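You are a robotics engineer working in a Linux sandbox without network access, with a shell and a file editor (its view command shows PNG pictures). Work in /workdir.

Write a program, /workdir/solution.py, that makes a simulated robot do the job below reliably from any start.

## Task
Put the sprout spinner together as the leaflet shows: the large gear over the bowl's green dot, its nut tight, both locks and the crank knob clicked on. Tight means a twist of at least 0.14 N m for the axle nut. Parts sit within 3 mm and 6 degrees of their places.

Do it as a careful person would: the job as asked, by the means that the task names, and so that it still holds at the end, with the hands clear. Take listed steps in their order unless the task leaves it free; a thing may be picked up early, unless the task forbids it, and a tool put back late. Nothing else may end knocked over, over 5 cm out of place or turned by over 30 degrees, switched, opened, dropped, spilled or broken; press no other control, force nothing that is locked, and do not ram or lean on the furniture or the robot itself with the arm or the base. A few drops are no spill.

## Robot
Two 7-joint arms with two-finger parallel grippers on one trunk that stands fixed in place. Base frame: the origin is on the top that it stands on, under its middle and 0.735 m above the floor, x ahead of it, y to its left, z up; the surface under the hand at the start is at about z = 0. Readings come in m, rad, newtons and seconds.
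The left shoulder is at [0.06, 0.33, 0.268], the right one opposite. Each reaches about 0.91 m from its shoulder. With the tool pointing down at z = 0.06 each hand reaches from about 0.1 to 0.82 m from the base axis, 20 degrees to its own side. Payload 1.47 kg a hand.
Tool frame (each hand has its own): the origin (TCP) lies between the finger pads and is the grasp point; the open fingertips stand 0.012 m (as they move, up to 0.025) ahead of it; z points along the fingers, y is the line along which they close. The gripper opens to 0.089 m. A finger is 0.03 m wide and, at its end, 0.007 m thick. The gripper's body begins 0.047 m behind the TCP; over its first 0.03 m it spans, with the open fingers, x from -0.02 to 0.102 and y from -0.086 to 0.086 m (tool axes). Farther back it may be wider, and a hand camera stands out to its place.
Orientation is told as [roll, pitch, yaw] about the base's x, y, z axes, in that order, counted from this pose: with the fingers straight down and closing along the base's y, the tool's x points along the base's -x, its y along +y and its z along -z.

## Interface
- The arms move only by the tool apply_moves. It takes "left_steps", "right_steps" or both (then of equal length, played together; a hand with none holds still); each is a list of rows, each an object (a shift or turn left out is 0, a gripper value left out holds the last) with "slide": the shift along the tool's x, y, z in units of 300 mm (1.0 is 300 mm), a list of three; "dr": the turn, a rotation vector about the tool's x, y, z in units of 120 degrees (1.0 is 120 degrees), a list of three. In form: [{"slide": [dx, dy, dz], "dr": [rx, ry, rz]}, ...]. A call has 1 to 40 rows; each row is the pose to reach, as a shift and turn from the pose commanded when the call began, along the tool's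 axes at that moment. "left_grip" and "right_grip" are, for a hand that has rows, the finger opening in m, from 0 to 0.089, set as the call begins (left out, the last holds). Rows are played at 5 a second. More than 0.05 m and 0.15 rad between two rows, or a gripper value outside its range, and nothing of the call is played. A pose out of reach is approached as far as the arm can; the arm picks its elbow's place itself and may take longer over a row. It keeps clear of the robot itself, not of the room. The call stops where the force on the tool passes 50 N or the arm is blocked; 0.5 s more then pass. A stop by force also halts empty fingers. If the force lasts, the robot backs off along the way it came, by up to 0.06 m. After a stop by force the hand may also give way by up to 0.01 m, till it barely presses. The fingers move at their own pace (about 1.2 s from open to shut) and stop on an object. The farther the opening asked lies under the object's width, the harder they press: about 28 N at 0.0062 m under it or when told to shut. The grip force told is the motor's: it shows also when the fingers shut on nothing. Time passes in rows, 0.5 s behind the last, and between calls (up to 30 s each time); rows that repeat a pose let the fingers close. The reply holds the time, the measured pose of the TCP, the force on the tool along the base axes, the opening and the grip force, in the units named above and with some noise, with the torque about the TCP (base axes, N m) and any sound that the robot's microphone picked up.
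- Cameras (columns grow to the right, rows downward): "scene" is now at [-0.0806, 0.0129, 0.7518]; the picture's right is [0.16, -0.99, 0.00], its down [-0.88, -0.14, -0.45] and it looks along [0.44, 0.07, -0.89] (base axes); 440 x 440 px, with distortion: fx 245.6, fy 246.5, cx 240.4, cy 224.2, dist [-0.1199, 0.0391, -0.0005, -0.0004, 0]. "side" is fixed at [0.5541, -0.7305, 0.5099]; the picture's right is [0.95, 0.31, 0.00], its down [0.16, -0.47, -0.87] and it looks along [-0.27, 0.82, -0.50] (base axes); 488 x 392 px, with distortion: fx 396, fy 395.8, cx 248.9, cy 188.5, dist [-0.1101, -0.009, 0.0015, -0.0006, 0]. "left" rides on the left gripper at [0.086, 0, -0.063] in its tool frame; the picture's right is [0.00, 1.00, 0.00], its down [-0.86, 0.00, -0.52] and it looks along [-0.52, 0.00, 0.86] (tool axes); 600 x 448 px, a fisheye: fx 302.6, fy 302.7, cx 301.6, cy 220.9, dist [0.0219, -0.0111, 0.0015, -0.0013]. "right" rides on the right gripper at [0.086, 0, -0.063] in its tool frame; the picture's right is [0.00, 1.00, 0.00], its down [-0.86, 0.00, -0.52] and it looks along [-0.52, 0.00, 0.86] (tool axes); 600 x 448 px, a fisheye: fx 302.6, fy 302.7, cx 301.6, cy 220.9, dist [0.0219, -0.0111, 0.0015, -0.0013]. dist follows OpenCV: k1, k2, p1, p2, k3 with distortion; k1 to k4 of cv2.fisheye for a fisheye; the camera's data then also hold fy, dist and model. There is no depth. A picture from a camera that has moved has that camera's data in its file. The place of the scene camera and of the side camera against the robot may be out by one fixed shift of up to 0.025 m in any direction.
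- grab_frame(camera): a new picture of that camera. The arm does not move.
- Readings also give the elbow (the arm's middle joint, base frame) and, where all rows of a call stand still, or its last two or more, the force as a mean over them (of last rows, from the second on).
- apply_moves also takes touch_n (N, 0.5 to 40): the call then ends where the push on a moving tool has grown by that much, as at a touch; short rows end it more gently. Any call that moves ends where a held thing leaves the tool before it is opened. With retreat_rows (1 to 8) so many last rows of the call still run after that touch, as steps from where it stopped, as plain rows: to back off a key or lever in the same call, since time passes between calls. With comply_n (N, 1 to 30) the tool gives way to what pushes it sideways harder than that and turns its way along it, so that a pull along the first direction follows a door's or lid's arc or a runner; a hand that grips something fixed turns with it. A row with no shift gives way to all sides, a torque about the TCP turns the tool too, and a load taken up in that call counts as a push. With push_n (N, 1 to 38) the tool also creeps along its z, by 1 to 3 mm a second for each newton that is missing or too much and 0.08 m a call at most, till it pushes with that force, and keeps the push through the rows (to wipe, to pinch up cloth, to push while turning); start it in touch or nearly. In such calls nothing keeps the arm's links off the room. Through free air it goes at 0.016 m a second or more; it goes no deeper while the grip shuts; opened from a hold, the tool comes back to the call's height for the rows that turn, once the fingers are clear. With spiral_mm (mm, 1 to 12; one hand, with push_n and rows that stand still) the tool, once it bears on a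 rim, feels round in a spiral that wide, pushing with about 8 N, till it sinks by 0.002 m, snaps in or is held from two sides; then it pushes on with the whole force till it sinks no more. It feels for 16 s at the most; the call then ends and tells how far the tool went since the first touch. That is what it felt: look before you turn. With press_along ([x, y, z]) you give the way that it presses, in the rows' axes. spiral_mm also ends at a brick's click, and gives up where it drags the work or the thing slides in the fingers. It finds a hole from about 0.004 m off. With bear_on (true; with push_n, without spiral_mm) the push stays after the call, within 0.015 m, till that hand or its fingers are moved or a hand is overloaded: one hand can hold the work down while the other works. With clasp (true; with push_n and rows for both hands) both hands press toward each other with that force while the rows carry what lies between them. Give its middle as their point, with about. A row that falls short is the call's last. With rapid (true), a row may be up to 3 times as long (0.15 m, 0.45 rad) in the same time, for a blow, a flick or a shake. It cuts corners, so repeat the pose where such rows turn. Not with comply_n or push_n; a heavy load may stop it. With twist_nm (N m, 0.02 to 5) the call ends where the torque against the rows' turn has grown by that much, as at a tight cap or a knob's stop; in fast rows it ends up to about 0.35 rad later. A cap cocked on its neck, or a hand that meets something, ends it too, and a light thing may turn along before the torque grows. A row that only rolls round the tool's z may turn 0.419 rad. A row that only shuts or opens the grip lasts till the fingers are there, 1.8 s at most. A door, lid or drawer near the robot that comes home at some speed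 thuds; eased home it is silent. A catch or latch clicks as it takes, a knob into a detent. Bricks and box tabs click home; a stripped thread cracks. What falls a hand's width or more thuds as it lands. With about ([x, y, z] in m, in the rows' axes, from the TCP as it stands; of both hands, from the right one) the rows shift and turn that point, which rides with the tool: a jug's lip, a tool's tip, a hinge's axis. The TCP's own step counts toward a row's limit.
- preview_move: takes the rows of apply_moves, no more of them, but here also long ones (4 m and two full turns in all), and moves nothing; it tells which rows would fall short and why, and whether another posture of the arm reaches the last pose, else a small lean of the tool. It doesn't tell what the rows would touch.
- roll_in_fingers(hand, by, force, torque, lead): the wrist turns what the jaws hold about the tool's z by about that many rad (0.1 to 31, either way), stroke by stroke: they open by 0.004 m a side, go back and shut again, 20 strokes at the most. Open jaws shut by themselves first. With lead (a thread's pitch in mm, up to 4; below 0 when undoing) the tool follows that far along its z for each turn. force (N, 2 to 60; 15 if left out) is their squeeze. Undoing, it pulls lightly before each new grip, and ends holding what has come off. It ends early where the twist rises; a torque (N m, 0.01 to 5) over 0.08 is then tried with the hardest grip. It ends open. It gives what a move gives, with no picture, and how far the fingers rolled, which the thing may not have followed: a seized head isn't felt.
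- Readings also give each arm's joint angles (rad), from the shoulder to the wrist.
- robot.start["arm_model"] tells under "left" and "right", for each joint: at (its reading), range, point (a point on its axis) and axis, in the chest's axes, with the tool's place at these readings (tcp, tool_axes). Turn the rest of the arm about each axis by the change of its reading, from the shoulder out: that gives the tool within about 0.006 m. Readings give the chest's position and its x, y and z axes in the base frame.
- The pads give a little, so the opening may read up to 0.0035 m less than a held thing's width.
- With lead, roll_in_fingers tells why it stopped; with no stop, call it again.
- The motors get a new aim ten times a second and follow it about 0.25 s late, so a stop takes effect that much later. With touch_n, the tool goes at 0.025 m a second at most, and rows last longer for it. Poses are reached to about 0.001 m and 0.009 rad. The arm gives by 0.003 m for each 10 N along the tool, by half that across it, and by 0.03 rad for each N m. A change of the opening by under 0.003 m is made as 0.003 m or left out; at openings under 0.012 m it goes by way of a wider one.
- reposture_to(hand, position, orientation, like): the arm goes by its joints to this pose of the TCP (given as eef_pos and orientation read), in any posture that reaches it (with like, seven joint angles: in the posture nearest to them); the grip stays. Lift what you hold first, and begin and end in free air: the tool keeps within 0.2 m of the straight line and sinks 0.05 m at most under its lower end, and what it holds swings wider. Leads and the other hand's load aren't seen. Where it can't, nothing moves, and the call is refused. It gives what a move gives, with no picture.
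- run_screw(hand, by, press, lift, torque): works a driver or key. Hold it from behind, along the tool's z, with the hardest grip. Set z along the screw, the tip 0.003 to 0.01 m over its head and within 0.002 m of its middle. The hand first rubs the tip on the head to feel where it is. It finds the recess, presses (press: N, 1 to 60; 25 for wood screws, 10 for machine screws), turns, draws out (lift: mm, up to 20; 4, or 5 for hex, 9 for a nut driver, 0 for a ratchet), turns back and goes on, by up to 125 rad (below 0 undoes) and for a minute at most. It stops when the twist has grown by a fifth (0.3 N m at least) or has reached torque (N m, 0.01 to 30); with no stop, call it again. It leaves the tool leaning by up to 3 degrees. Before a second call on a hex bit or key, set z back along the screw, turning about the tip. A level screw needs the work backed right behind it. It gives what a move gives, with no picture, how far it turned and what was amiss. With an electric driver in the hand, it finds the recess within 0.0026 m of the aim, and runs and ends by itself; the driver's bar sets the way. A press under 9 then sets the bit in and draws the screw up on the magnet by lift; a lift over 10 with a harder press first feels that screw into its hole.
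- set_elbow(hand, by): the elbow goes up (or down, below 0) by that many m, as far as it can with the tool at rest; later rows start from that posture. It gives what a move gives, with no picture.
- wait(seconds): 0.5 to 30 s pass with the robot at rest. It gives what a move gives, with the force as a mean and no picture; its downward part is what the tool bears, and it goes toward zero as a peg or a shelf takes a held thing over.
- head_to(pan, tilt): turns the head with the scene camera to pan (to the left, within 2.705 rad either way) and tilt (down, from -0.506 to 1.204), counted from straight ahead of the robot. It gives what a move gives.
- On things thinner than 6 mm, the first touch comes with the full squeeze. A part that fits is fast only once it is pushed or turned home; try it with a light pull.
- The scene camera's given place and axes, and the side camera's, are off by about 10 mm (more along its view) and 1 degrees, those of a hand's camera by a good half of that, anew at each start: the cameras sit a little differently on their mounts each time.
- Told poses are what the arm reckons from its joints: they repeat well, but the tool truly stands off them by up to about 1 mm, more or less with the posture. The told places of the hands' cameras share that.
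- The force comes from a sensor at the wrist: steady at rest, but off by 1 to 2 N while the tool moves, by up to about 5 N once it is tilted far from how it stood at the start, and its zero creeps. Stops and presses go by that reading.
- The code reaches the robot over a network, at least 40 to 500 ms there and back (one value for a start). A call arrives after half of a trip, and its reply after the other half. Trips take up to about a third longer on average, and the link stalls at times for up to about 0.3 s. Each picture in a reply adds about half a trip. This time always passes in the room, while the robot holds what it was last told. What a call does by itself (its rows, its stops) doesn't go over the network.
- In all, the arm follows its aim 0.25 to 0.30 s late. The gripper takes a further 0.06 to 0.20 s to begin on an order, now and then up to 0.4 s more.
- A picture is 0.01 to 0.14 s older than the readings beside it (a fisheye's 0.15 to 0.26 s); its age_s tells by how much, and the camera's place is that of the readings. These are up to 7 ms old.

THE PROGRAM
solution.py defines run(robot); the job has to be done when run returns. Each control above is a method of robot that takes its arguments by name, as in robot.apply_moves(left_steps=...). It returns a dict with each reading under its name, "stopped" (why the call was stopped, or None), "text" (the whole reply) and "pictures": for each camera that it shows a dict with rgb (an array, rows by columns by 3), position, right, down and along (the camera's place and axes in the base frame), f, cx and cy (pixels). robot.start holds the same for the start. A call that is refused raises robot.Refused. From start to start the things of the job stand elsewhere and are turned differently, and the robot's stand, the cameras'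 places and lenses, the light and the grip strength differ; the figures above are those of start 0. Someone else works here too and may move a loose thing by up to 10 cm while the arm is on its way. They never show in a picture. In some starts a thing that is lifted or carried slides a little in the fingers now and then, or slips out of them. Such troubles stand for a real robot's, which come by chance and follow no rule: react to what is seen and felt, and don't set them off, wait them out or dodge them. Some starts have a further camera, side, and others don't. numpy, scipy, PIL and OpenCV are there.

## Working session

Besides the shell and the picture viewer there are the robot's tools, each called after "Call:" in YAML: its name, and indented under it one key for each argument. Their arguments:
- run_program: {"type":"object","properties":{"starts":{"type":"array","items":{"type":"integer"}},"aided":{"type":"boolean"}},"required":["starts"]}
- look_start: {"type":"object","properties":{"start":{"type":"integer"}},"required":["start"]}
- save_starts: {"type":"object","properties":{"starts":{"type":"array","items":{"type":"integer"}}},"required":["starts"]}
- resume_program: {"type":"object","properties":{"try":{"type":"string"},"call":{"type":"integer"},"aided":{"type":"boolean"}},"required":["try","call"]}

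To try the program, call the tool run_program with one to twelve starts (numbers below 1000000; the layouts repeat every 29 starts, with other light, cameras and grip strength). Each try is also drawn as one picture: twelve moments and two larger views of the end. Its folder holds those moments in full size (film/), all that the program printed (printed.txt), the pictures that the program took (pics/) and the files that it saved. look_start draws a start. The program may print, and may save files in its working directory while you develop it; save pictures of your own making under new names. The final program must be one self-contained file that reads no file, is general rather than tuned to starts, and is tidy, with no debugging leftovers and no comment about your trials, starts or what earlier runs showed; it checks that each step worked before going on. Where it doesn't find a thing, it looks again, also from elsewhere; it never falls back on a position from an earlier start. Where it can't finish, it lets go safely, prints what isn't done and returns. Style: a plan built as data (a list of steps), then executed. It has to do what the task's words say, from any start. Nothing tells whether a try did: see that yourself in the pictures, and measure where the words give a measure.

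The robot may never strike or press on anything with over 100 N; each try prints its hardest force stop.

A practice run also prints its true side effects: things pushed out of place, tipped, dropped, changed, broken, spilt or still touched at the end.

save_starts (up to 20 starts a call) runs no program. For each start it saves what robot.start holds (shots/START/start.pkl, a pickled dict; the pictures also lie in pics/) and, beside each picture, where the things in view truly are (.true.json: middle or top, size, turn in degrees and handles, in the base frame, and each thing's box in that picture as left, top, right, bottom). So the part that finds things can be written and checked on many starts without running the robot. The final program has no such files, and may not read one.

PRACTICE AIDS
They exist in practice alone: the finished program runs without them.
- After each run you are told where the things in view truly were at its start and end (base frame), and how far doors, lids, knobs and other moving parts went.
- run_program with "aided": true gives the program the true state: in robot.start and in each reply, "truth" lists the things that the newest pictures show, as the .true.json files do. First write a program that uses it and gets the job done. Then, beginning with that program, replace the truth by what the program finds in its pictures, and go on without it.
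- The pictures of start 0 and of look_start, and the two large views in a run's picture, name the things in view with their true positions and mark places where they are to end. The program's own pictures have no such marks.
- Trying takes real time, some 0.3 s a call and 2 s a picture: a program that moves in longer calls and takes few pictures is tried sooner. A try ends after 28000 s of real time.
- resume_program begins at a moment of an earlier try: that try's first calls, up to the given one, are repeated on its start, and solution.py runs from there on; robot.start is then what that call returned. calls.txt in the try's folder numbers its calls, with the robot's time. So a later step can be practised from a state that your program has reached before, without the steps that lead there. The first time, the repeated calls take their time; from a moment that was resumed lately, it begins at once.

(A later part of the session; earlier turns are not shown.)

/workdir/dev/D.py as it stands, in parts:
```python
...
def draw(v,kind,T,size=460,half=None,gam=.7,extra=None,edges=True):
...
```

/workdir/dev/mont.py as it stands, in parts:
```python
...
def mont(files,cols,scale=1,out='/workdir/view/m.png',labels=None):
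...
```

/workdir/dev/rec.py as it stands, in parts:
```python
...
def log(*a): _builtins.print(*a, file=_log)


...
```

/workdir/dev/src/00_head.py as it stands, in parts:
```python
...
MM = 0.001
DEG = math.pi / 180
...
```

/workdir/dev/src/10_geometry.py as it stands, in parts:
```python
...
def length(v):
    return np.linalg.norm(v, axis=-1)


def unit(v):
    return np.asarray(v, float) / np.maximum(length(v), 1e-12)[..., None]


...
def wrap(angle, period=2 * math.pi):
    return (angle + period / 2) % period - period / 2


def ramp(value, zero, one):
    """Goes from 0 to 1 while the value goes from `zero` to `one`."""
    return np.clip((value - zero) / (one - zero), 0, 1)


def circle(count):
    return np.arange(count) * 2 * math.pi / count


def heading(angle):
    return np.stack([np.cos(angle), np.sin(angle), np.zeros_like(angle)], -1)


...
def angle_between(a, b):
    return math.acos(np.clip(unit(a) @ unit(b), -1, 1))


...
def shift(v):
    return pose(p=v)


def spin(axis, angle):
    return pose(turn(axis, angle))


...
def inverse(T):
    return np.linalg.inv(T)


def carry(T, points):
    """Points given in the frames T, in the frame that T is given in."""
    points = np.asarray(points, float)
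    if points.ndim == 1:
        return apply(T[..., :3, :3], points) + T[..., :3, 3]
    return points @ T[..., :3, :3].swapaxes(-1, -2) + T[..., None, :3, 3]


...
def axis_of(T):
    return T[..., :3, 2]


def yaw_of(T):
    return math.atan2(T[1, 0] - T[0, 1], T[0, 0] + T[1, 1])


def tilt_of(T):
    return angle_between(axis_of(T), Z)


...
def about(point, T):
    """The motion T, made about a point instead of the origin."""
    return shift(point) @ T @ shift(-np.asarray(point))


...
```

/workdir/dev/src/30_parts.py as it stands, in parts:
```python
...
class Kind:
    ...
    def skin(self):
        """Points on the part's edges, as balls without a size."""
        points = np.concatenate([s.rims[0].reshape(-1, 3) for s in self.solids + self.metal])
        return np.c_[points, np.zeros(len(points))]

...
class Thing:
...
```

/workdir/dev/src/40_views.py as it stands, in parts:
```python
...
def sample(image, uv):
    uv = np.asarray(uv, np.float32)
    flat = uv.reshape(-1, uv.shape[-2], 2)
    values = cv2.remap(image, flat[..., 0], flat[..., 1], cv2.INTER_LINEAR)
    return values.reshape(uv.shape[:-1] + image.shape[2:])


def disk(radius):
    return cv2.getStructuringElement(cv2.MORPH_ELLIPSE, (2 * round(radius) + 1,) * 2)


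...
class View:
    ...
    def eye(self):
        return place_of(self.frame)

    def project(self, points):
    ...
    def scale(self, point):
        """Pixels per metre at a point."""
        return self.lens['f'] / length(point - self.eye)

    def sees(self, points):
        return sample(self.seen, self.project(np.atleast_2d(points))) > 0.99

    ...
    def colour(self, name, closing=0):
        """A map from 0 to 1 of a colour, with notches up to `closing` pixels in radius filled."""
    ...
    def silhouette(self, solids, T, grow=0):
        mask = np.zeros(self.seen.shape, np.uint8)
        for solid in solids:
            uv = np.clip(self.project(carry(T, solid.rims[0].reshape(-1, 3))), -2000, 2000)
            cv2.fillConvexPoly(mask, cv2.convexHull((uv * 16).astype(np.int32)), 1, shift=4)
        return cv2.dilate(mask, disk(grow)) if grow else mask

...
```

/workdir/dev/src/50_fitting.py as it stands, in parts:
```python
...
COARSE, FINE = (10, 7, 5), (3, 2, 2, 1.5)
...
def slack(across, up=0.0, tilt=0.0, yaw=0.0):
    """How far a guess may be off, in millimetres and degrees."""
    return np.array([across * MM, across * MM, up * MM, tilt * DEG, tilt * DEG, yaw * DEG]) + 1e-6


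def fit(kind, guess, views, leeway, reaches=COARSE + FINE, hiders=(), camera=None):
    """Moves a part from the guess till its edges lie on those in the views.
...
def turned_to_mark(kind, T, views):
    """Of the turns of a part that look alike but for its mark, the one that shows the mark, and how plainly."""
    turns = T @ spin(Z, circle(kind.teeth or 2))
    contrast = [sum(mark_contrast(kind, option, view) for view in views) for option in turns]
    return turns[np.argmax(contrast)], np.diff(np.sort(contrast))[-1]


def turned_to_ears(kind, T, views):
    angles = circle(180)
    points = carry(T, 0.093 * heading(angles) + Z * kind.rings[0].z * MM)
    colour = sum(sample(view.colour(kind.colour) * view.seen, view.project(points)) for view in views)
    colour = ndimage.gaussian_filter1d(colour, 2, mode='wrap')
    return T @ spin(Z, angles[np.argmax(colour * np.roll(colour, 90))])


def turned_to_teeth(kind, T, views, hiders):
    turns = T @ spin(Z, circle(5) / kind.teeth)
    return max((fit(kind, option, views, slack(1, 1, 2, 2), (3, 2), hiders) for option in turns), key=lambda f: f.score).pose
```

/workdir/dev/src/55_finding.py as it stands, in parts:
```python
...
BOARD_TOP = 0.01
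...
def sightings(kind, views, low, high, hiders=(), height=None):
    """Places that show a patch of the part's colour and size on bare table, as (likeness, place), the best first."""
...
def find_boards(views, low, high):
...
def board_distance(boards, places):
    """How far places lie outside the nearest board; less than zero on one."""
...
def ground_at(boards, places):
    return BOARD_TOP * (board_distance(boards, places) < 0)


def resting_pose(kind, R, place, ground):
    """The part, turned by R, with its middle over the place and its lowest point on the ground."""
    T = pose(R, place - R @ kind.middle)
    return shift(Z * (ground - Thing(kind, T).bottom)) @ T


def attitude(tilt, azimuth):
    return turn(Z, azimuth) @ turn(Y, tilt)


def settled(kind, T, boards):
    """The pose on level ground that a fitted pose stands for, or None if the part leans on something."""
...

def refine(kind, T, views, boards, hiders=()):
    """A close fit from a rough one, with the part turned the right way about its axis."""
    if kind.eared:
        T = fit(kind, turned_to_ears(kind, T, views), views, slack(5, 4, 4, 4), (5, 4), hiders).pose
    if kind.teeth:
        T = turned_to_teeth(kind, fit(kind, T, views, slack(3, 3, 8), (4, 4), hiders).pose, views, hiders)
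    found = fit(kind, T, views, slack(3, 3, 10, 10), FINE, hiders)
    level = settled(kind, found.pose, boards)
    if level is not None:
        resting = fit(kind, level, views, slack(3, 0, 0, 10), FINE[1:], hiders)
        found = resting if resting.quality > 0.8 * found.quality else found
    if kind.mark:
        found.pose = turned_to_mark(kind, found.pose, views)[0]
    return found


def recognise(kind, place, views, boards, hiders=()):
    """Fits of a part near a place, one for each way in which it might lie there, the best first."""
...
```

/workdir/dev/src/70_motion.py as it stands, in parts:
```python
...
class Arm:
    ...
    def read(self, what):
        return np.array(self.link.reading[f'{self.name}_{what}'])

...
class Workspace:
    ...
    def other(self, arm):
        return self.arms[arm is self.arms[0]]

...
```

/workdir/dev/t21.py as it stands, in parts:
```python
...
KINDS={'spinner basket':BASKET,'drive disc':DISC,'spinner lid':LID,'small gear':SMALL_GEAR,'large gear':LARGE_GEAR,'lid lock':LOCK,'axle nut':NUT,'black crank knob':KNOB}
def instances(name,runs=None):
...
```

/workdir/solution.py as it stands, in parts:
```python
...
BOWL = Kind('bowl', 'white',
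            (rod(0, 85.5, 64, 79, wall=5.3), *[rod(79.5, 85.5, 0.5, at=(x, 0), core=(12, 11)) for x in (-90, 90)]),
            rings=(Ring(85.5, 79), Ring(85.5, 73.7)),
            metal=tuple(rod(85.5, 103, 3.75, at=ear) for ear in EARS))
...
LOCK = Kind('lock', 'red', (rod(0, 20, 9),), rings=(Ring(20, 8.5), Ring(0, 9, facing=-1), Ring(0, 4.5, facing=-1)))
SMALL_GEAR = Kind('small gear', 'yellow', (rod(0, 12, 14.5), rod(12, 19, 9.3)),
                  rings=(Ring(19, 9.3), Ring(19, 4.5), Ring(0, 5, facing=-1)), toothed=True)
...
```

```bash
cd /workdir/dev; cat > t25.py <<'E'
from t21 import *
LOW,HIGH=np.array([.04,-1.05]),np.array([.62,1.05])
def errs(kind,T,t):
    th=Thing(kind,T); pts=carry(T,kind.skin[:,:3])
    c=th.middle-np.array(t['centre']); tl=tilt_of(T)/DEG
    per=360/kind.teeth if kind is SMALL_GEAR else 360
    y=wrap(yaw_of(T)/DEG-t['yaw'],per) if (kind.teeth or kind.eared) else 0
    return f"d{np.round(c*1000,1).tolist()} bot {th.bottom*1000-t['foot_top_z'][0]*1000:.1f} tilt {tl:.0f}/{t['tilt']} yaw {y:.1f}"
if __name__=='__main__':
  for name in sys.argv[1:]:
    k=KINDS[name]
    for r,t,vs in instances(name):
        B=find_boards(r.survey,LOW,HIGH); t0=time.time(); c=np.array(t['centre']); vs=vs[:2]
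        S=sightings(k,vs,c-.12,c+.12)
        if not S: print(r.n,'none'); continue
        F=recognise(k,S[0][1],vs,B)
        print(r.n,len(vs),f'{S[0][0]:.2f}/{S[1][0] if len(S)>1 else 0:.2f}',errs(k,F[0].pose,t),' | '.join(f'{tilt_of(f.pose)/DEG:.0f} q{f.quality:.2f} s{f.score:.0f}' for f in F),f'{time.time()-t0:.1f}s')
E
python3 t25.py 'lid lock' 'axle nut' 'black crank knob'
```

```text
1 2 0.80/0.00 d[-0.6, 0.9, -0.0] bot -0.0 tilt 0/0 yaw 0.0 0 q0.63 s304 | 179 q0.59 s258 | 35 q0.38 s73 | 80 q0.37 s61 0.4s
1 2 0.84/0.00 d[-0.3, -1.3, -0.0] bot -0.0 tilt 0/0 yaw 0.0 0 q0.57 s229 | 180 q0.53 s201 | 37 q0.37 s69 | 99 q0.38 s67 0.4s
2 2 0.64/0.05 d[-0.9, -1.3, 0.0] bot 0.0 tilt 0/0 yaw 0.0 0 q0.50 s146 | 0 q0.50 s142 | 166 q0.40 s60 | 129 q0.34 s25 0.4s
2 2 0.77/0.07 d[-0.4, -0.6, -0.0] bot -0.0 tilt 0/0 yaw 0.0 0 q0.55 s192 | 177 q0.48 s129 | 26 q0.38 s66 | 130 q0.35 s37 0.4s
3 2 0.78/0.00 d[0.5, -0.9, -0.0] bot -0.0 tilt 0/0 yaw 0.0 0 q0.54 s206 | 179 q0.48 s158 | 79 q0.34 s33 | 35 q0.33 s31 0.3s
3 2 0.83/0.00 d[-0.9, 1.0, -0.0] bot -0.0 tilt 0/0 yaw 0.0 0 q0.47 s150 | 178 q0.46 s138 | 105 q0.35 s34 | 90 q0.32 s19 0.4s
6 1 0.80/0.00 d[-0.3, 0.3, -0.0] bot -0.0 tilt 0/0 yaw 0.0 0 q0.62 s137 | 179 q0.55 s105 | 134 q0.50 s76 | 90 q0.46 s68 0.2s
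0 2 0.75/0.00 d[0.2, -1.2, -2.5] bot -3.0 tilt 176/0 yaw 0.0 176 q0.41 s89 | 0 q0.36 s54 | 132 q0.31 s10 | 100 q0.30 s2 0.4s
0 2 0.66/0.11 d[-0.1, 0.1, -2.1] bot -2.3 tilt 179/0 yaw 0.0 179 q0.59 s254 | 0 q0.58 s238 | 68 q0.36 s51 | 42 q0.33 s26 0.3s
11 2 0.83/0.00 d[-1.3, -0.3, -1.9] bot -2.5 tilt 4/0 yaw 0.0 4 q0.59 s265 | 176 q0.52 s183 | 29 q0.38 s63 | 90 q0.36 s51 0.3s
11 2 0.78/0.04 d[-0.3, -0.5, -0.0] bot -0.0 tilt 0/0 yaw 0.0 0 q0.69 s362 | 179 q0.64 s285 | 16 q0.43 s129 | 94 q0.40 s79 0.4s
12 2 0.79/0.00 d[-0.1, 1.0, -0.0] bot -0.0 tilt 0/0 yaw 0.0 0 q0.58 s240 | 178 q0.53 s201 | 25 q0.40 s96 | 144 q0.36 s50 0.4s
12 2 0.85/0.00 d[0.9, 0.0, -0.0] bot 3.0 tilt 90/87 yaw 0.0 90 q0.52 s153 | 85 q0.43 s89 | 17 q0.31 s10 | 46 q0.30 s-1 0.4s
16 2 0.80/0.35 d[0.1, -1.0, -0.0] bot -0.0 tilt 0/0 yaw 0.0 0 q0.63 s287 | 178 q0.63 s267 | 101 q0.40 s80 | 104 q0.40 s73 0.4s
17 2 0.83/0.00 d[-0.3, -1.1, -0.0] bot -0.0 tilt 0/0 yaw 0.0 0 q0.47 s156 | 179 q0.46 s144 | 93 q0.32 s16 | 111 q0.31 s6 0.4s
17 2 0.87/0.12 d[0.8, 0.6, -0.0] bot -0.0 tilt 0/0 yaw 0.0 0 q0.47 s147 | 176 q0.44 s107 | 38 q0.34 s35 | 106 q0.33 s21 0.4s
22 2 0.79/0.00 d[-1.3, 0.7, 0.4] bot 3.2 tilt 136/134 yaw 0.0 136 q0.56 s209 | 45 q0.52 s157 | 81 q0.34 s34 | 105 q0.31 s10 0.3s
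22 2 0.89/0.00 d[0.5, -2.4, 2.3] bot -0.2 tilt 20/0 yaw 0.0 20 q0.41 s105 | 14 q0.39 s85 | 164 q0.33 s25 | 111 q0.33 s24 0.4s
23 2 0.65/0.08 d[0.4, 0.6, -0.0] bot -0.0 tilt 0/0 yaw 0.0 0 q0.45 s129 | 174 q0.35 s41 | 131 q0.29 s-10 | 51 q0.27 s-21 0.4s
23 2 0.76/0.00 d[-0.5, 0.3, -0.0] bot 2.0 tilt 90/90 yaw 0.0 90 q0.54 s159 | 81 q0.48 s111 | 108 q0.41 s74 | 109 q0.38 s65 0.4s
4 2 0.73/0.04 d[-0.2, -0.6, 0.0] bot 0.0 tilt 0/0 yaw 0.0 0 q0.65 s327 | 180 q0.48 s173 | 19 q0.43 s130 | 90 q0.35 s41 0.3s
4 2 0.88/0.06 d[-0.1, 0.7, -0.0] bot -0.0 tilt 0/0 yaw 0.0 0 q0.70 s418 | 179 q0.64 s308 | 76 q0.38 s66 | 90 q0.36 s52 0.3s
5 2 0.85/0.00 d[-0.9, 0.0, -0.0] bot -0.0 tilt 0/0 yaw 0.0 0 q0.57 s246 | 177 q0.52 s179 | 106 q0.35 s46 | 96 q0.34 s31 0.4s
5 2 0.58/0.00 d[-0.4, -0.1, -0.0] bot -0.0 tilt 0/0 yaw 0.0 0 q0.61 s309 | 167 q0.41 s92 | 112 q0.37 s58 | 21 q0.36 s58 0.4s
7 2 0.69/0.09 d[-0.3, 0.5, -2.3] bot -2.4 tilt 179/0 yaw 0.0 179 q0.67 s345 | 0 q0.68 s336 | 90 q0.40 s92 | 46 q0.33 s31 0.4s
9 2 0.75/0.00 d[-0.8, -0.9, -1.4] bot -1.9 tilt 3/0 yaw 0.0 3 q0.53 s195 | 177 q0.49 s148 | 90 q0.38 s50 | 106 q0.34 s31 0.4s
9 2 0.78/0.00 d[1.3, 0.3, -2.6] bot -2.7 tilt 179/0 yaw 0.0 179 q0.66 s312 | 0 q0.66 s311 | 77 q0.43 s100 | 102 q0.44 s93 0.3s
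1 2 0.58/0.26 d[-5.8, -0.9, 0.3] bot 0.2 tilt 54/0 yaw 0.0 54 q0.45 s151 | 177 q0.39 s98 | 77 q0.23 s-70 | 133 q0.18 s-76 0.4s
2 2 0.84/0.29 d[-0.3, -0.4, -11.3] bot -11.9 tilt 5/180 yaw 0.0 5 q0.66 s340 | 180 q0.61 s322 | 155 q0.34 s41 | 76 q0.30 s-1 0.4s
3 2 0.88/0.28 d[0.0, 1.4, 0.0] bot 0.0 tilt 0/0 yaw 0.0 0 q0.58 s254 | 140 q0.39 s94 | 41 q0.39 s85 | 149 q0.33 s29 0.4s
6 2 0.93/0.26 d[-0.1, -0.4, -0.0] bot -0.0 tilt 0/0 yaw 0.0 0 q0.64 s342 | 180 q0.45 s157 | 35 q0.43 s140 | 141 q0.41 s127 0.4s
0 2 0.83/0.36 d[0.3, 0.9, -0.0] bot -0.0 tilt 0/0 yaw 0.0 0 q0.53 s240 | 48 q0.37 s73 | 156 q0.35 s59 | 138 q0.34 s44 0.5s
11 2 0.95/0.31 d[-0.1, -0.3, -0.0] bot -0.0 tilt 0/0 yaw 0.0 0 q0.67 s402 | 180 q0.49 s227 | 159 q0.33 s38 | 128 q0.33 s31 0.6s
12 2 0.91/0.45 d[-0.0, -0.1, -0.0] bot -0.0 tilt 0/0 yaw 0.0 0 q0.61 s314 | 180 q0.46 s202 | 110 q0.33 s23 | 32 q0.32 s19 0.4s
16 2 0.85/0.26 d[-1.0, -1.2, -0.0] bot -0.0 tilt 180/180 yaw 0.0 180 q0.52 s239 | 9 q0.48 s181 | 132 q0.31 s6 | 160 q0.30 s-0 0.4s
17 2 0.74/0.26 d[1.2, 0.9, -0.0] bot -0.0 tilt 0/0 yaw 0.0 0 q0.53 s221 | 52 q0.45 s149 | 128 q0.37 s79 | 130 q0.31 s7 0.4s
22 2 0.75/0.25 d[-3.9, 1.5, -0.3] bot -1.3 tilt 45/0 yaw 0.0 45 q0.44 s138 | 180 q0.41 s120 | 131 q0.32 s28 | 49 q0.32 s16 0.5s
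23 2 0.93/0.30 d[-1.0, -0.1, -0.9] bot -1.0 tilt 1/0 yaw 0.0 1 q0.68 s398 | 0 q0.54 s247 | 180 q0.49 s216 | 37 q0.48 s160 0.6s
4 2 0.77/0.47 d[0.9, 0.2, -0.0] bot -0.0 tilt 0/0 yaw 0.0 0 q0.42 s143 | 164 q0.36 s81 | 40 q0.33 s33 | 47 q0.30 s5 0.5s
5 2 0.93/0.35 d[-0.4, -0.6, -0.0] bot -0.0 tilt 0/0 yaw 0.0 0 q0.54 s280 | 164 q0.43 s174 | 38 q0.44 s151 | 49 q0.42 s127 0.5s
7 2 0.88/0.43 d[-0.6, 0.8, -0.0] bot -0.0 tilt 0/0 yaw 0.0 0 q0.53 s266 | 164 q0.40 s140 | 39 q0.39 s98 | 47 q0.38 s93 0.5s
9 2 0.60/0.28 d[-2.9, 4.1, -0.3] bot -1.0 tilt 49/0 yaw 0.0 49 q0.44 s133 | 0 q0.40 s101 | 133 q0.34 s46 | 36 q0.24 s-59 0.4s
1 2 0.88/0.45 d[-0.4, -1.4, -0.5] bot 0.0 tilt 90/90 yaw 0.0 90 q0.66 s179 | 167 q0.33 s16 | 77 q0.28 s-8 | 90 q0.27 s-17 0.5s
2 1 0.99/0.72 d[4.5, -9.7, 15.8] bot 8.0 tilt 56/90 yaw 0.0 56 q0.49 s54 | 116 q0.49 s54 | 66 q0.32 s5 | 146 q0.27 s-8 0.2s
3 2 0.89/0.86 d[1.5, 0.4, 1.2] bot 1.2 tilt 95/90 yaw 0.0 95 q0.40 s58 | 105 q0.25 s-27 | 129 q0.25 s-29 | 77 q0.23 s-38 0.4s
6 2 0.70/0.53 d[0.2, -0.0, -0.2] bot 4.9 tilt 102/104 yaw 0.0 102 q0.61 s134 | 77 q0.31 s3 | 157 q0.30 s-1 | 131 q0.24 s-23 0.4s
0 2 0.80/0.68 d[1.2, 0.4, -0.5] bot 0.0 tilt 90/90 yaw 0.0 90 q0.64 s186 | 126 q0.31 s8 | 90 q0.27 s-15 | 138 q0.20 s-58 0.5s
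11 2 0.73/0.46 d[80.2, -112.6, 4.6] bot 7.0 tilt 80/90 yaw 0.0 80 q0.30 s0 | 158 q0.28 s-12 | 148 q0.20 s-38 | 43 q0.16 s-56 0.4s
12 2 0.87/0.48 d[0.8, -0.2, 0.5] bot 2.0 tilt 90/90 yaw 0.0 90 q0.55 s127 | 90 q0.33 s16 | 74 q0.31 s5 | 61 q0.26 s-22 0.5s
16 2 0.83/0.65 d[-0.9, -0.3, -0.5] bot 1.0 tilt 90/90 yaw 0.0 90 q0.57 s141 | 126 q0.37 s40 | 73 q0.22 s-46 | 171 q0.17 s-80 0.5s
17 2 0.95/0.42 d[2.5, -7.1, -6.6] bot -6.3 tilt 110/104 yaw 0.0 110 q0.29 s-3 | 76 q0.24 s-28 | 48 q0.23 s-39 | 79 q0.22 s-43 0.4s
22 2 0.77/0.37 d[-0.7, -0.8, -0.5] bot 0.0 tilt 90/90 yaw 0.0 90 q0.63 s168 | 85 q0.23 s-35 | 66 q0.21 s-45 | 143 q0.19 s-66 0.4s
23 2 0.86/0.37 d[-0.5, -0.2, 0.5] bot 2.0 tilt 90/90 yaw 0.0 90 q0.60 s165 | 130 q0.41 s68 | 106 q0.33 s16 | 51 q0.28 s-13 0.4s
4 2 0.83/0.64 d[0.8, 0.2, 0.5] bot 2.0 tilt 90/90 yaw 0.0 90 q0.51 s125 | 93 q0.28 s-15 | 146 q0.14 s-80 | 51 q0.14 s-99 0.4s
5 2 0.78/0.59 d[-0.7, -0.6, -0.5] bot 0.0 tilt 90/90 yaw 0.0 90 q0.52 s124 | 106 q0.39 s47 | 90 q0.26 s-20 | 149 q0.24 s-34 0.4s
7 2 0.92/0.66 d[-0.6, 0.6, -0.5] bot -0.0 tilt 90/90 yaw 0.0 90 q0.34 s18 | 127 q0.25 s-25 | 45 q0.22 s-49 | 90 q0.20 s-51 0.4s
9 2 0.85/0.76 d[0.3, -0.1, 0.5] bot 2.0 tilt 90/90 yaw 0.0 90 q0.49 s98 | 131 q0.27 s-15 | 98 q0.27 s-16 | 90 q0.25 s-28 0.4s
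```

View /workdir/start0/pics/000_scene.png

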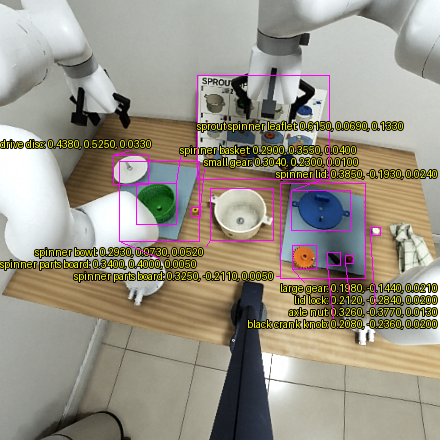

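```bash
cd /workdir/dev; cat > t26.py <<'E'
from t25 import *
ims=[]
name=sys.argv[1]; k=KINDS[name]
for r,t,vs in instances(name,[int(a) for a in sys.argv[2:]]):
    B=find_boards(r.survey,LOW,HIGH); c=np.array(t['centre']); vs=vs[:2]
    S=sightings(k,vs,c-.12,c+.12); S.sort(key=lambda s:length(s[1]-c)); F=recognise(k,S[0][1],vs,B)
    for v in vs:
        ims.append(draw(v,k,F[0].pose,300,extra=f'{r.n} {tilt_of(F[0].pose)/DEG:.0f}'))
        ims.append(draw(v,k,F[0].pose,300,edges=False))
mont(ims,4)
E
python3 t26.py 'axle nut' 1 22 9 2
```

```text
(no output)
```

View /workdir/view/m.png

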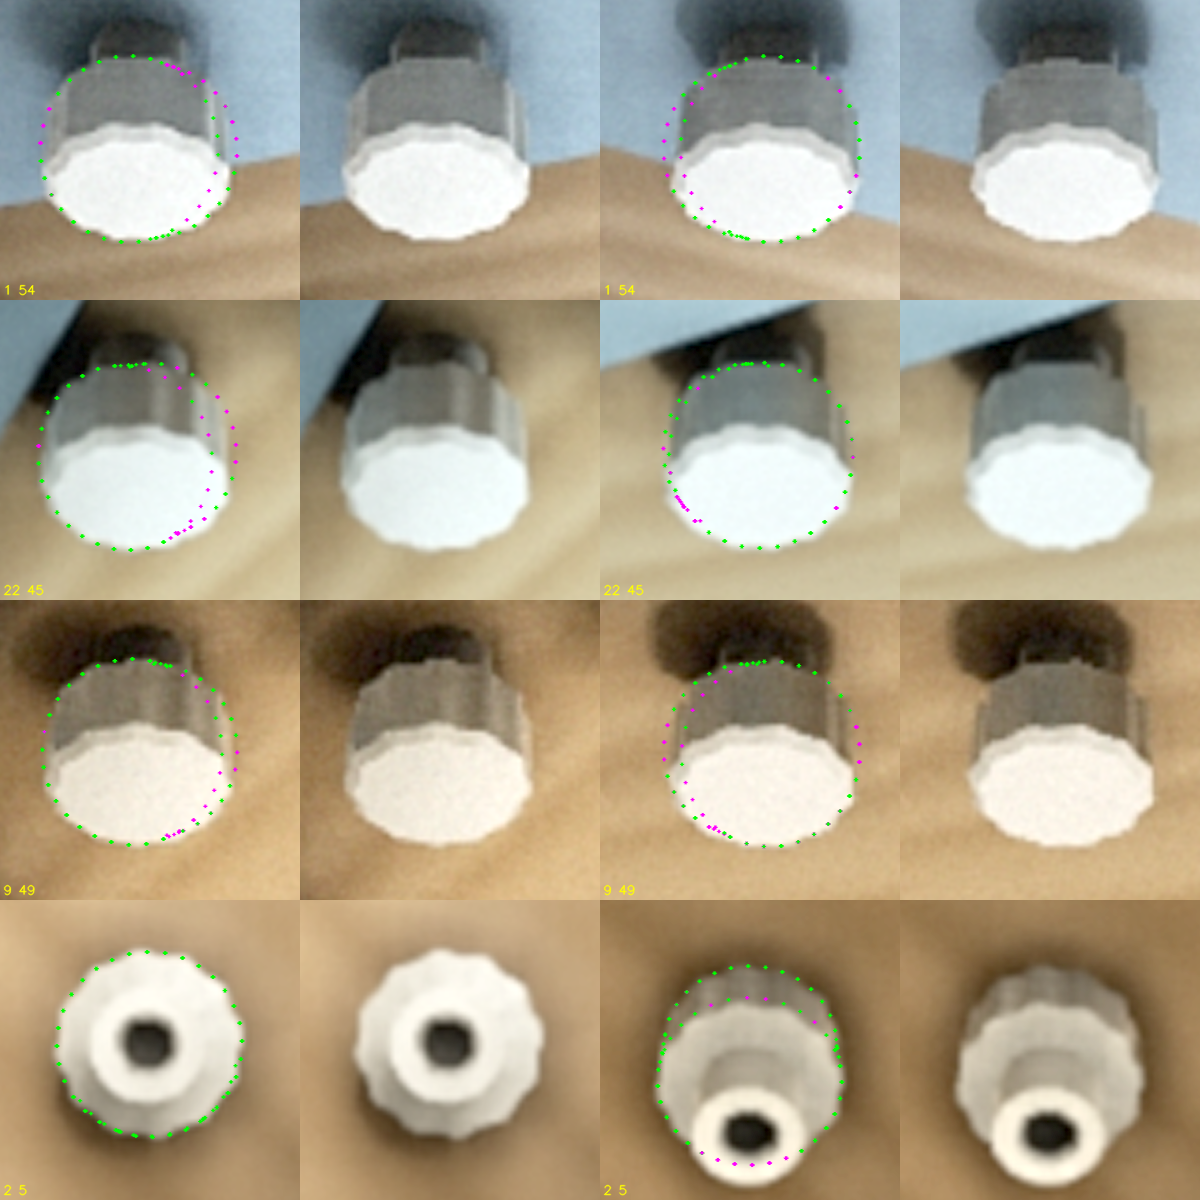

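```bash
cd /workdir/dev; cat > t27.py <<'E'
from t25 import *
ims=[]
name=sys.argv[1]; k=KINDS[name]
for r,t,vs in instances(name,[int(a) for a in sys.argv[2:]]):
    c=np.array(t['centre'])
    for v in vs:
        ims.append(draw(v,k,shift(c-k.middle),200,edges=False,extra=f"{r.n} t{t['tilt']} el {math.asin(unit(v.eye-c)[2])/DEG:.0f}"))
mont(ims,6)
E
python3 t27.py 'lid lock' 0 7 9 12 22 23 16; cp ../view/m.png ../view/m1.png; python3 t27.py 'black crank knob' 2 3 6 11 17 7 9 1 4 12
```

```text
(no output)
```

View /workdir/view/m1.png

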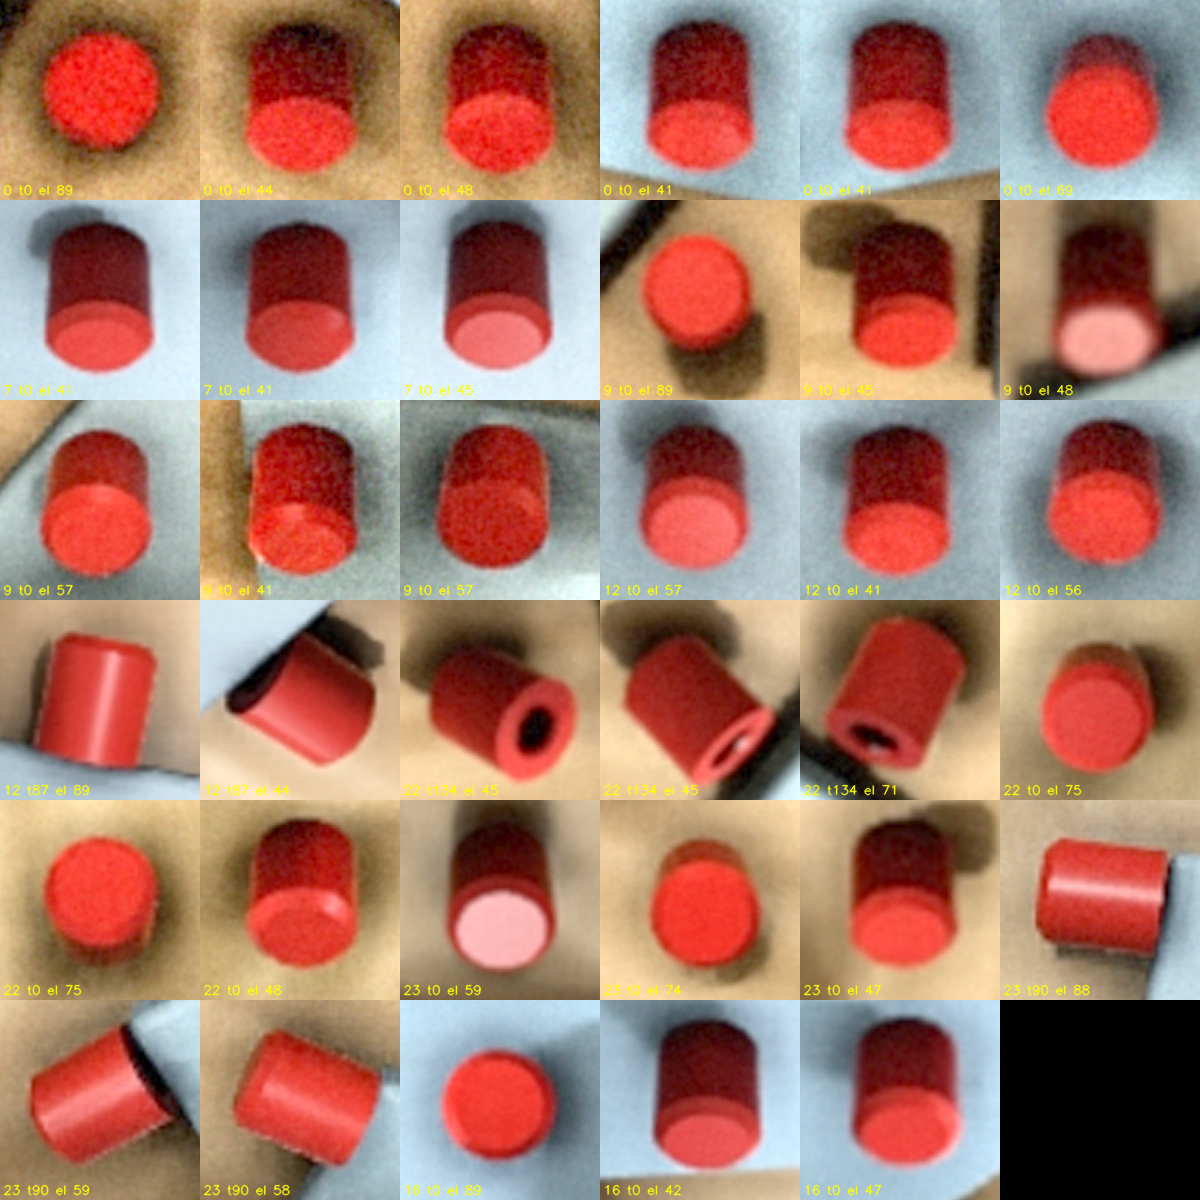

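View /workdir/view/m.png

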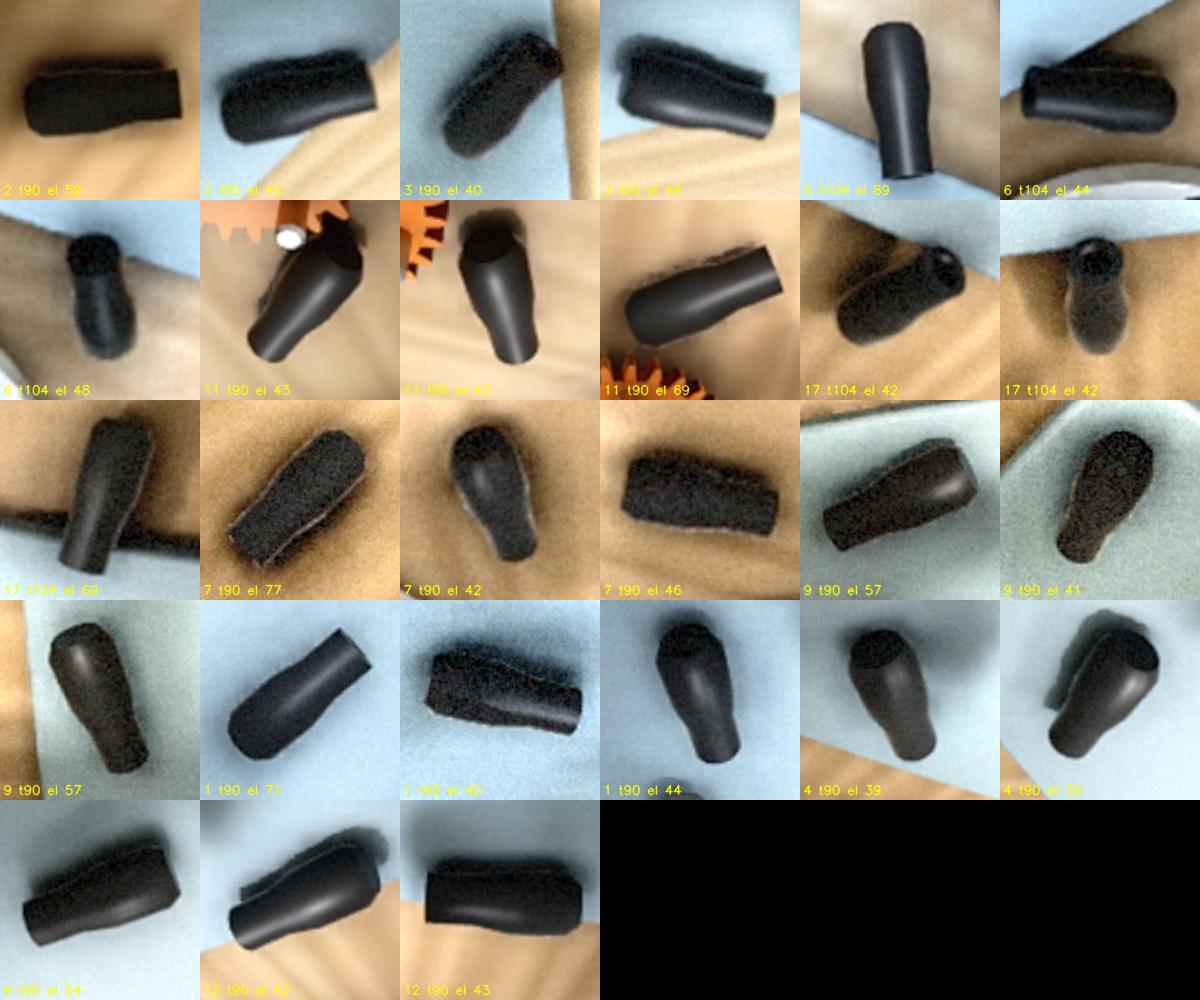

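```bash
cd /workdir/dev; python3 - <<'E'
import re
p='src/55_finding.py'; s=open(p).read()
i=s.index('def refine(')
s=s[:i]+'''def implausibility(kind, T, boards):
    """From 0 to 1: how far a pose is from lying on the table, on a board, or over the edge of one."""
    skin = carry(T, kind.skin[:, :3])
    outside = board_distance(boards, skin)
    sunk = (BOARD_TOP * (outside < -4 * MM) - skin[:, 2]).max()
    afloat = (skin[:, 2] - BOARD_TOP * (outside < 4 * MM)).min()
    leaning = abs(wrap(tilt_of(T), math.pi / 2)) * (abs(outside).min() > 4 * MM)
    return max(ramp(max(sunk, afloat), 2 * MM, 8 * MM), 0.7 * ramp(leaning, 10 * DEG, 25 * DEG))


def centred(kind, T, views, visible):
    """Slides a part over the table till its outline covers the patch of its colour."""
    for _ in range(3):
        middle, slopes, errors = carry(T, kind.middle), [np.eye(2)], [np.zeros(2)]
        for view, mask in zip(views, visible):
            u, v = view.project(middle).astype(int)
            half = math.ceil(1.7 * kind.extent * view.scale(middle))
            window = np.s_[max(v - half, 0):max(v + half, 0), max(u - half, 0):max(u + half, 0)]
            shape = view.silhouette(kind.solids, T)[window]
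            if shape.any():
                around = cv2.dilate(shape, disk(min(half / 4, 20)))
                patch, shape = (cv2.moments(image * mask[window]) for image in (view.colour(kind.colour)[window] * around, shape))
                if patch['m00'] > 0.1 * shape['m00'] > 0:
                    errors.append([patch[k] / patch['m00'] - shape[k] / shape['m00'] for k in ('m10', 'm01')])
                    slopes.append((view.project(middle + MM * np.array([X, Y])) - view.project(middle)).T / MM)
        T = shift([*np.linalg.lstsq(np.concatenate(slopes), np.concatenate(errors))[0], 0]) @ T
    return T


def coverage(kind, T, views, visible):
    """The share of a part's outline that is filled with its colour."""
    shapes = [view.silhouette(kind.solids, T) * mask for view, mask in zip(views, visible)]
    return sum((view.colour(kind.colour) * shape).sum() for view, shape in zip(views, shapes)) / (sum(map(np.sum, shapes)) + 1)


def refine(kind, T, views, boards, hiders=()):
    """A close fit from a rough one, with the part turned the right way about its axis."""
    if kind.eared:
        T = fit(kind, turned_to_ears(kind, T, views), views, slack(5, 4, 4, 4), (5, 4), hiders).pose
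    if kind.teeth:
        T = turned_to_teeth(kind, fit(kind, T, views, slack(3, 3, 8), (4, 4), hiders).pose, views, hiders)
    found = fit(kind, T, views, slack(3, 3, 10, 10), FINE, hiders)
    level = settled(kind, found.pose, boards)
    if level is not None:
        resting = fit(kind, level, views, slack(3, 0, 0, 10), FINE[1:], hiders)
        found = resting if resting.quality > 0.8 * found.quality else found
    if kind.mark:
        found.pose = turned_to_mark(kind, found.pose, views)[0]
    return found


def recognise(kind, place, views, boards, hiders=()):
    """The best fit of a part near a place, out of all the ways in which it might lie there."""
    visible = [view.visible(hiders) for view in views]

    def merit(found):
        filled = ramp(coverage(kind, found.pose, views, visible), 0.3, 0.8)
        return found.quality * (0.5 + 0.5 * filled) * (1 - 0.4 * implausibility(kind, found.pose, boards))

    ways = [(0, 0), (180, 0)] if kind is not BOWL else [(0, 0)]
    if kind.small:
        ways += [(90, azimuth) for azimuth in range(0, 360, 30)]
        if abs(board_distance(boards, place)) < 0.03:
            ways += [(tilt, azimuth) for tilt in (40, 140) for azimuth in range(0, 360, 60)]
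    rough = []
    for tilt, azimuth in ways:
        guess = resting_pose(kind, attitude(tilt * DEG, azimuth * DEG), place, ground_at(boards, place))
        if kind.eared:
            guess = turned_to_ears(kind, guess, views)
        if kind.small:
            rough.append(fit(kind, centred(kind, guess, views, visible), views, slack(4, 3, 10, 15), (8, 5, 4), hiders))
        else:
            rough.append(fit(kind, guess, views, slack(10, 4, 5, 5), (16, 12, 8, 6, 4), hiders))
    distinct = []
    for option in sorted(rough, key=merit, reverse=True):
        if all(angle_between(axis_of(option.pose), axis_of(other.pose)) > 25 * DEG for other in distinct):
            distinct.append(option)
    fits = [refine(kind, option.pose, views, boards, hiders) for option in distinct[:4]]
    for found in fits:
        found.merit = merit(found); found.cov = coverage(kind, found.pose, views, visible)
    return sorted(fits, key=lambda found: -found.merit)


def hole_evidence(kind, T, views):
    """Above zero where the ends in view show the bore at the part's foot, below zero where at its top."""
    evidence = 0
    for view, (end, outward) in itertools.product(views, ((0, -1), (kind.height, 1))):
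        facing = outward * unit(carry(inverse(T), view.eye) - end * Z)[2]
        rings = [carry(T, end * Z + radius * heading(circle(16))) for radius in (1.5 * MM, 3 * MM, 6.3 * MM)]
        if facing > 0.45 and view.sees(rings[2]).all():
            light = np.log(sample(view.smooth, view.project(np.array(rings)))[..., 0] + 8)
            darker = np.median(light[2]) - np.percentile(light[:2], 30)
            evidence -= outward * facing * np.clip(darker / 0.25 - 1, -1, 1)
    return evidence
'''
open(p,'w').write(s)
E
cat > t25.py <<'E'
from t21 import *
LOW,HIGH=np.array([.04,-1.05]),np.array([.62,1.05])
def errs(kind,T,t):
    th=Thing(kind,T)
    c=th.middle-np.array(t['centre']); tl=tilt_of(T)/DEG
    per=360/kind.teeth if kind is SMALL_GEAR else 360
    y=wrap(yaw_of(T)/DEG-t['yaw'],per) if (kind.teeth or kind.eared) else 0
    bad=length(c)>.003 or abs(tl-t['tilt'])>7 or abs(y)>3
    return bad,f"d{np.round(c*1000,1).tolist()} tilt {tl:.0f}/{t['tilt']} yaw {y:.1f}"
if __name__=='__main__':
  for name in sys.argv[2:]:
    k=KINDS[name]; E=[]; M=[]; C=[]; nb=0; tt=[]
    for r,t,vs3 in instances(name):
      B=find_boards(r.survey,LOW,HIGH); c=np.array(t['centre'])
      for vs in itertools.combinations(vs3,int(sys.argv[1])):
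        t0=time.time()
        S=sightings(k,vs,c-.12,c+.12,height=c[2] if k.small else None); S.sort(key=lambda s:length(s[1]-c))
        if not S: print(r.n,'none'); continue
        F=recognise(k,S[0][1],vs,B); T=F[0].pose; he=''
        if k is LOCK:
            he=hole_evidence(k,T,vs)
            if he<0: T=T@about(k.middle,spin(X,math.pi))
            he=f'hole {he:.2f}'
        bad,txt=errs(k,T,t); tt.append(time.time()-t0)
        if not bad: E.append(Thing(k,T).middle-c); M.append(F[0].merit); C.append(F[0].cov)
        if bad or (k is LOCK and abs(float(he[5:]))<.4): nb+=bad; print(r.n,'BAD'*int(bad),txt,he,' | '.join(f'{tilt_of(f.pose)/DEG:.0f} q{f.quality:.2f} m{f.merit:.2f} c{f.cov:.2f}' for f in F))
    print(name,'good',len(E),'bad',nb,'rms',np.sqrt(np.mean(np.square(E),0))*1000,'merit',np.percentile(M,[0,10,50]),'cov',np.percentile(C,[0,10,50]),'t',np.mean(tt).round(2))
E
python3 t25.py 2 'lid lock' 'axle nut' 'black crank knob' 'small gear'
```

```text
2 BAD d[0.6, 1.1, -0.3] tilt 14/0 yaw 0.0 hole 1.61 14 q0.45 m0.41 c0.78 | 164 q0.42 m0.37 c0.77 | 90 q0.39 m0.35 c0.70 | 90 q0.37 m0.34 c0.71
3 BAD d[0.6, 0.8, -3.0] tilt 1/0 yaw 0.0 hole -1.33 179 q0.49 m0.45 c0.84 | 0 q0.43 m0.43 c0.81 | 90 q0.34 m0.33 c0.76 | 90 q0.33 m0.32 c0.77
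12  d[0.9, 0.0, -0.0] tilt 90/87 yaw 0.0 hole 0.00 90 q0.52 m0.52 c0.84 | 84 q0.43 m0.43 c0.84 | 39 q0.31 m0.29 c0.78 | 137 q0.30 m0.29 c0.78
22  d[-1.4, 0.9, 0.2] tilt 136/134 yaw 0.0 hole 0.00 136 q0.50 m0.36 c0.90 | 47 q0.49 m0.35 c0.89 | 90 q0.30 m0.30 c0.83 | 72 q0.32 m0.27 c0.82
23  d[-0.5, 0.3, -0.0] tilt 90/90 yaw 0.0 hole 0.00 90 q0.53 m0.53 c0.87 | 81 q0.47 m0.46 c0.84 | 120 q0.31 m0.31 c0.81 | 54 q0.32 m0.29 c0.81
23  d[-0.7, 0.1, -0.0] tilt 90/90 yaw 0.0 hole 0.00 90 q0.62 m0.62 c0.90 | 82 q0.56 m0.56 c0.91 | 161 q0.31 m0.31 c0.79 | 21 q0.28 m0.28 c0.80
23  d[-0.4, 0.3, -0.0] tilt 90/90 yaw 0.0 hole 0.00 90 q0.49 m0.49 c0.85 | 82 q0.46 m0.45 c0.86 | 118 q0.43 m0.37 c0.83 | 30 q0.33 m0.33 c0.91
lid lock good 74 bad 2 rms [0.634 0.791 0.916] merit [0.362 0.416 0.531] cov [0.613 0.77  0.86 ] t 0.45
9 BAD d[-3.4, 4.2, -1.1] tilt 47/0 yaw 0.0  47 q0.41 m0.25 c0.67 | 64 q0.33 m0.20 c0.66 | 135 q0.32 m0.20 c0.66 | 102 q0.25 m0.20 c0.62
9 BAD d[0.2, 5.7, 0.1] tilt 50/0 yaw 0.0  50 q0.47 m0.34 c0.81 | 19 q0.41 m0.33 c0.78 | 60 q0.43 m0.31 c0.78 | 139 q0.38 m0.27 c0.80
axle nut good 41 bad 2 rms [0.634 0.805 0.307] merit [0.422 0.481 0.539] cov [0.672 0.801 0.876] t 0.54
3 BAD d[6.3, -3.2, 0.5] tilt 90/90 yaw 0.0  90 q0.27 m0.27 c0.81 | 90 q0.26 m0.26 c0.88 | 93 q0.27 m0.25 c0.76 | 137 q0.28 m0.20 c0.84
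11 BAD d[4.6, 1.5, 0.8] tilt 101/90 yaw 0.0  101 q0.37 m0.33 c0.73 | 103 q0.28 m0.24 c0.73 | 177 q0.28 m0.15 c0.58 | 74 q0.15 m0.10 c0.51
11 BAD d[6.2, 2.2, 2.9] tilt 98/90 yaw 0.0  98 q0.38 m0.37 c0.79 | 174 q0.36 m0.32 c0.74 | 90 q0.29 m0.26 c0.70 | 9 q0.24 m0.20 c0.62
12 BAD d[-1.3, 5.2, 5.0] tilt 76/90 yaw 0.0  76 q0.41 m0.38 c0.87 | 90 q0.33 m0.33 c0.84 | 83 q0.32 m0.32 c0.92 | 90 q0.25 m0.25 c0.87
16 BAD d[2.2, -2.9, -4.1] tilt 84/90 yaw 0.0  84 q0.33 m0.31 c0.87 | 82 q0.24 m0.24 c0.83 | 140 q0.30 m0.22 c0.86 | 77 q0.21 m0.21 c0.81
black crank knob good 35 bad 5 rms [0.786 0.598 0.525] merit [0.257 0.343 0.537] cov [0.82  0.868 0.915] t 0.67
2 BAD d[0.2, 1.1, -3.2] tilt 1/0 yaw 0.1  1 q0.49 m0.43 c0.73 | 102 q0.20 m0.17 c0.69 | 162 q0.28 m0.16 c0.74 | 76 q0.26 m0.15 c0.78
23 BAD d[1.7, 4.2, 2.1] tilt 99/0 yaw 15.0  99 q0.23 m0.16 c0.47 | 82 q0.24 m0.14 c0.50 | 8 q0.33 m0.14 c0.48 | 97 q0.21 m0.13 c0.48
23 BAD d[-6.4, 2.4, -7.7] tilt 7/0 yaw -6.7  7 q0.32 m0.13 c0.47 | 81 q0.20 m0.13 c0.43 | 96 q0.19 m0.12 c0.43 | 83 q0.22 m0.11 c0.47
4 BAD d[1.1, -1.1, 0.9] tilt 92/0 yaw 8.6  92 q0.27 m0.18 c0.53 | 95 q0.25 m0.17 c0.54 | 90 q0.25 m0.17 c0.61 | 94 q0.19 m0.15 c0.57
5 BAD d[1.8, 0.4, 1.6] tilt 83/0 yaw -4.6  83 q0.21 m0.15 c0.63 | 180 q0.21 m0.15 c0.50 | 81 q0.22 m0.14 c0.58 | 90 q0.19 m0.09 c0.60
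5 BAD d[3.1, 4.1, 4.5] tilt 90/0 yaw 6.1  90 q0.21 m0.15 c0.54 | 96 q0.19 m0.13 c0.62 | 68 q0.25 m0.13 c0.62 | 90 q0.16 m0.11 c0.50
7 BAD d[1.5, -1.3, 0.4] tilt 36/29 yaw -5.2  36 q0.50 m0.50 c0.91 | 89 q0.35 m0.30 c0.84 | 132 q0.27 m0.27 c0.81 | 142 q0.27 m0.27 c0.83
7 BAD d[1.3, -0.0, 2.4] tilt 37/29 yaw -1.8  37 q0.48 m0.41 c0.64 | 83 q0.33 m0.27 c0.63 | 132 q0.27 m0.20 c0.63 | 133 q0.23 m0.19 c0.63
7 BAD d[0.9, -0.4, 0.9] tilt 30/29 yaw 3.4  30 q0.62 m0.53 c0.64 | 139 q0.24 m0.19 c0.60 | 91 q0.25 m0.19 c0.69 | 90 q0.19 m0.15 c0.61
9 BAD d[1.0, 0.9, -0.4] tilt 86/0 yaw 12.6  86 q0.25 m0.16 c0.66 | 96 q0.30 m0.16 c0.71 | 90 q0.20 m0.15 c0.53 | 12 q0.26 m0.13 c0.65
9 BAD d[1.4, -0.7, -5.0] tilt 4/0 yaw -1.1  4 q0.38 m0.25 c0.65 | 94 q0.25 m0.19 c0.63 | 81 q0.24 m0.18 c0.64 | 106 q0.20 m0.16 c0.72
small gear good 31 bad 11 rms [0.458 0.735 0.814] merit [0.342 0.438 0.497] cov [0.538 0.599 0.696] t 0.56
```

```bash
cd /workdir/dev; cat > t28.py <<'E'
from t25 import *
ims=[]
def crop(v,img,k,c,size=200):
    p=v.project(c); half=max(k.extent*v.scale(c)*1.5,20); s=size/2/half
    M=np.array([[s,0,size/2-s*p[0]],[0,s,size/2-s*p[1]]]); return cv2.warpAffine(img,M,(size,size),flags=cv2.INTER_CUBIC)
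for spec in sys.argv[1:]:
  name,ns=spec.split(':'); k=KINDS[name]
  for r,t,vs in instances(name,[int(a) for a in ns.split(',')]):
    c=np.array(t['centre'])
    for v in (vs+vs+vs)[:3]:
        ims.append(crop(v,np.uint8(255*(bgr(v)/255)**.7),k,c)); cv2.putText(ims[-1],f'{r.n}',(3,14),0,.5,(0,255,255))
        ims.append(cv2.cvtColor(crop(v,np.uint8(255*v.colour(k.colour)),k,c),cv2.COLOR_GRAY2BGR))
mont(ims,6)
E
python3 t28.py 'small gear:23,4,5,9' 'axle nut:9' 'black crank knob:3,11,12'
```

```text
(no output)
```

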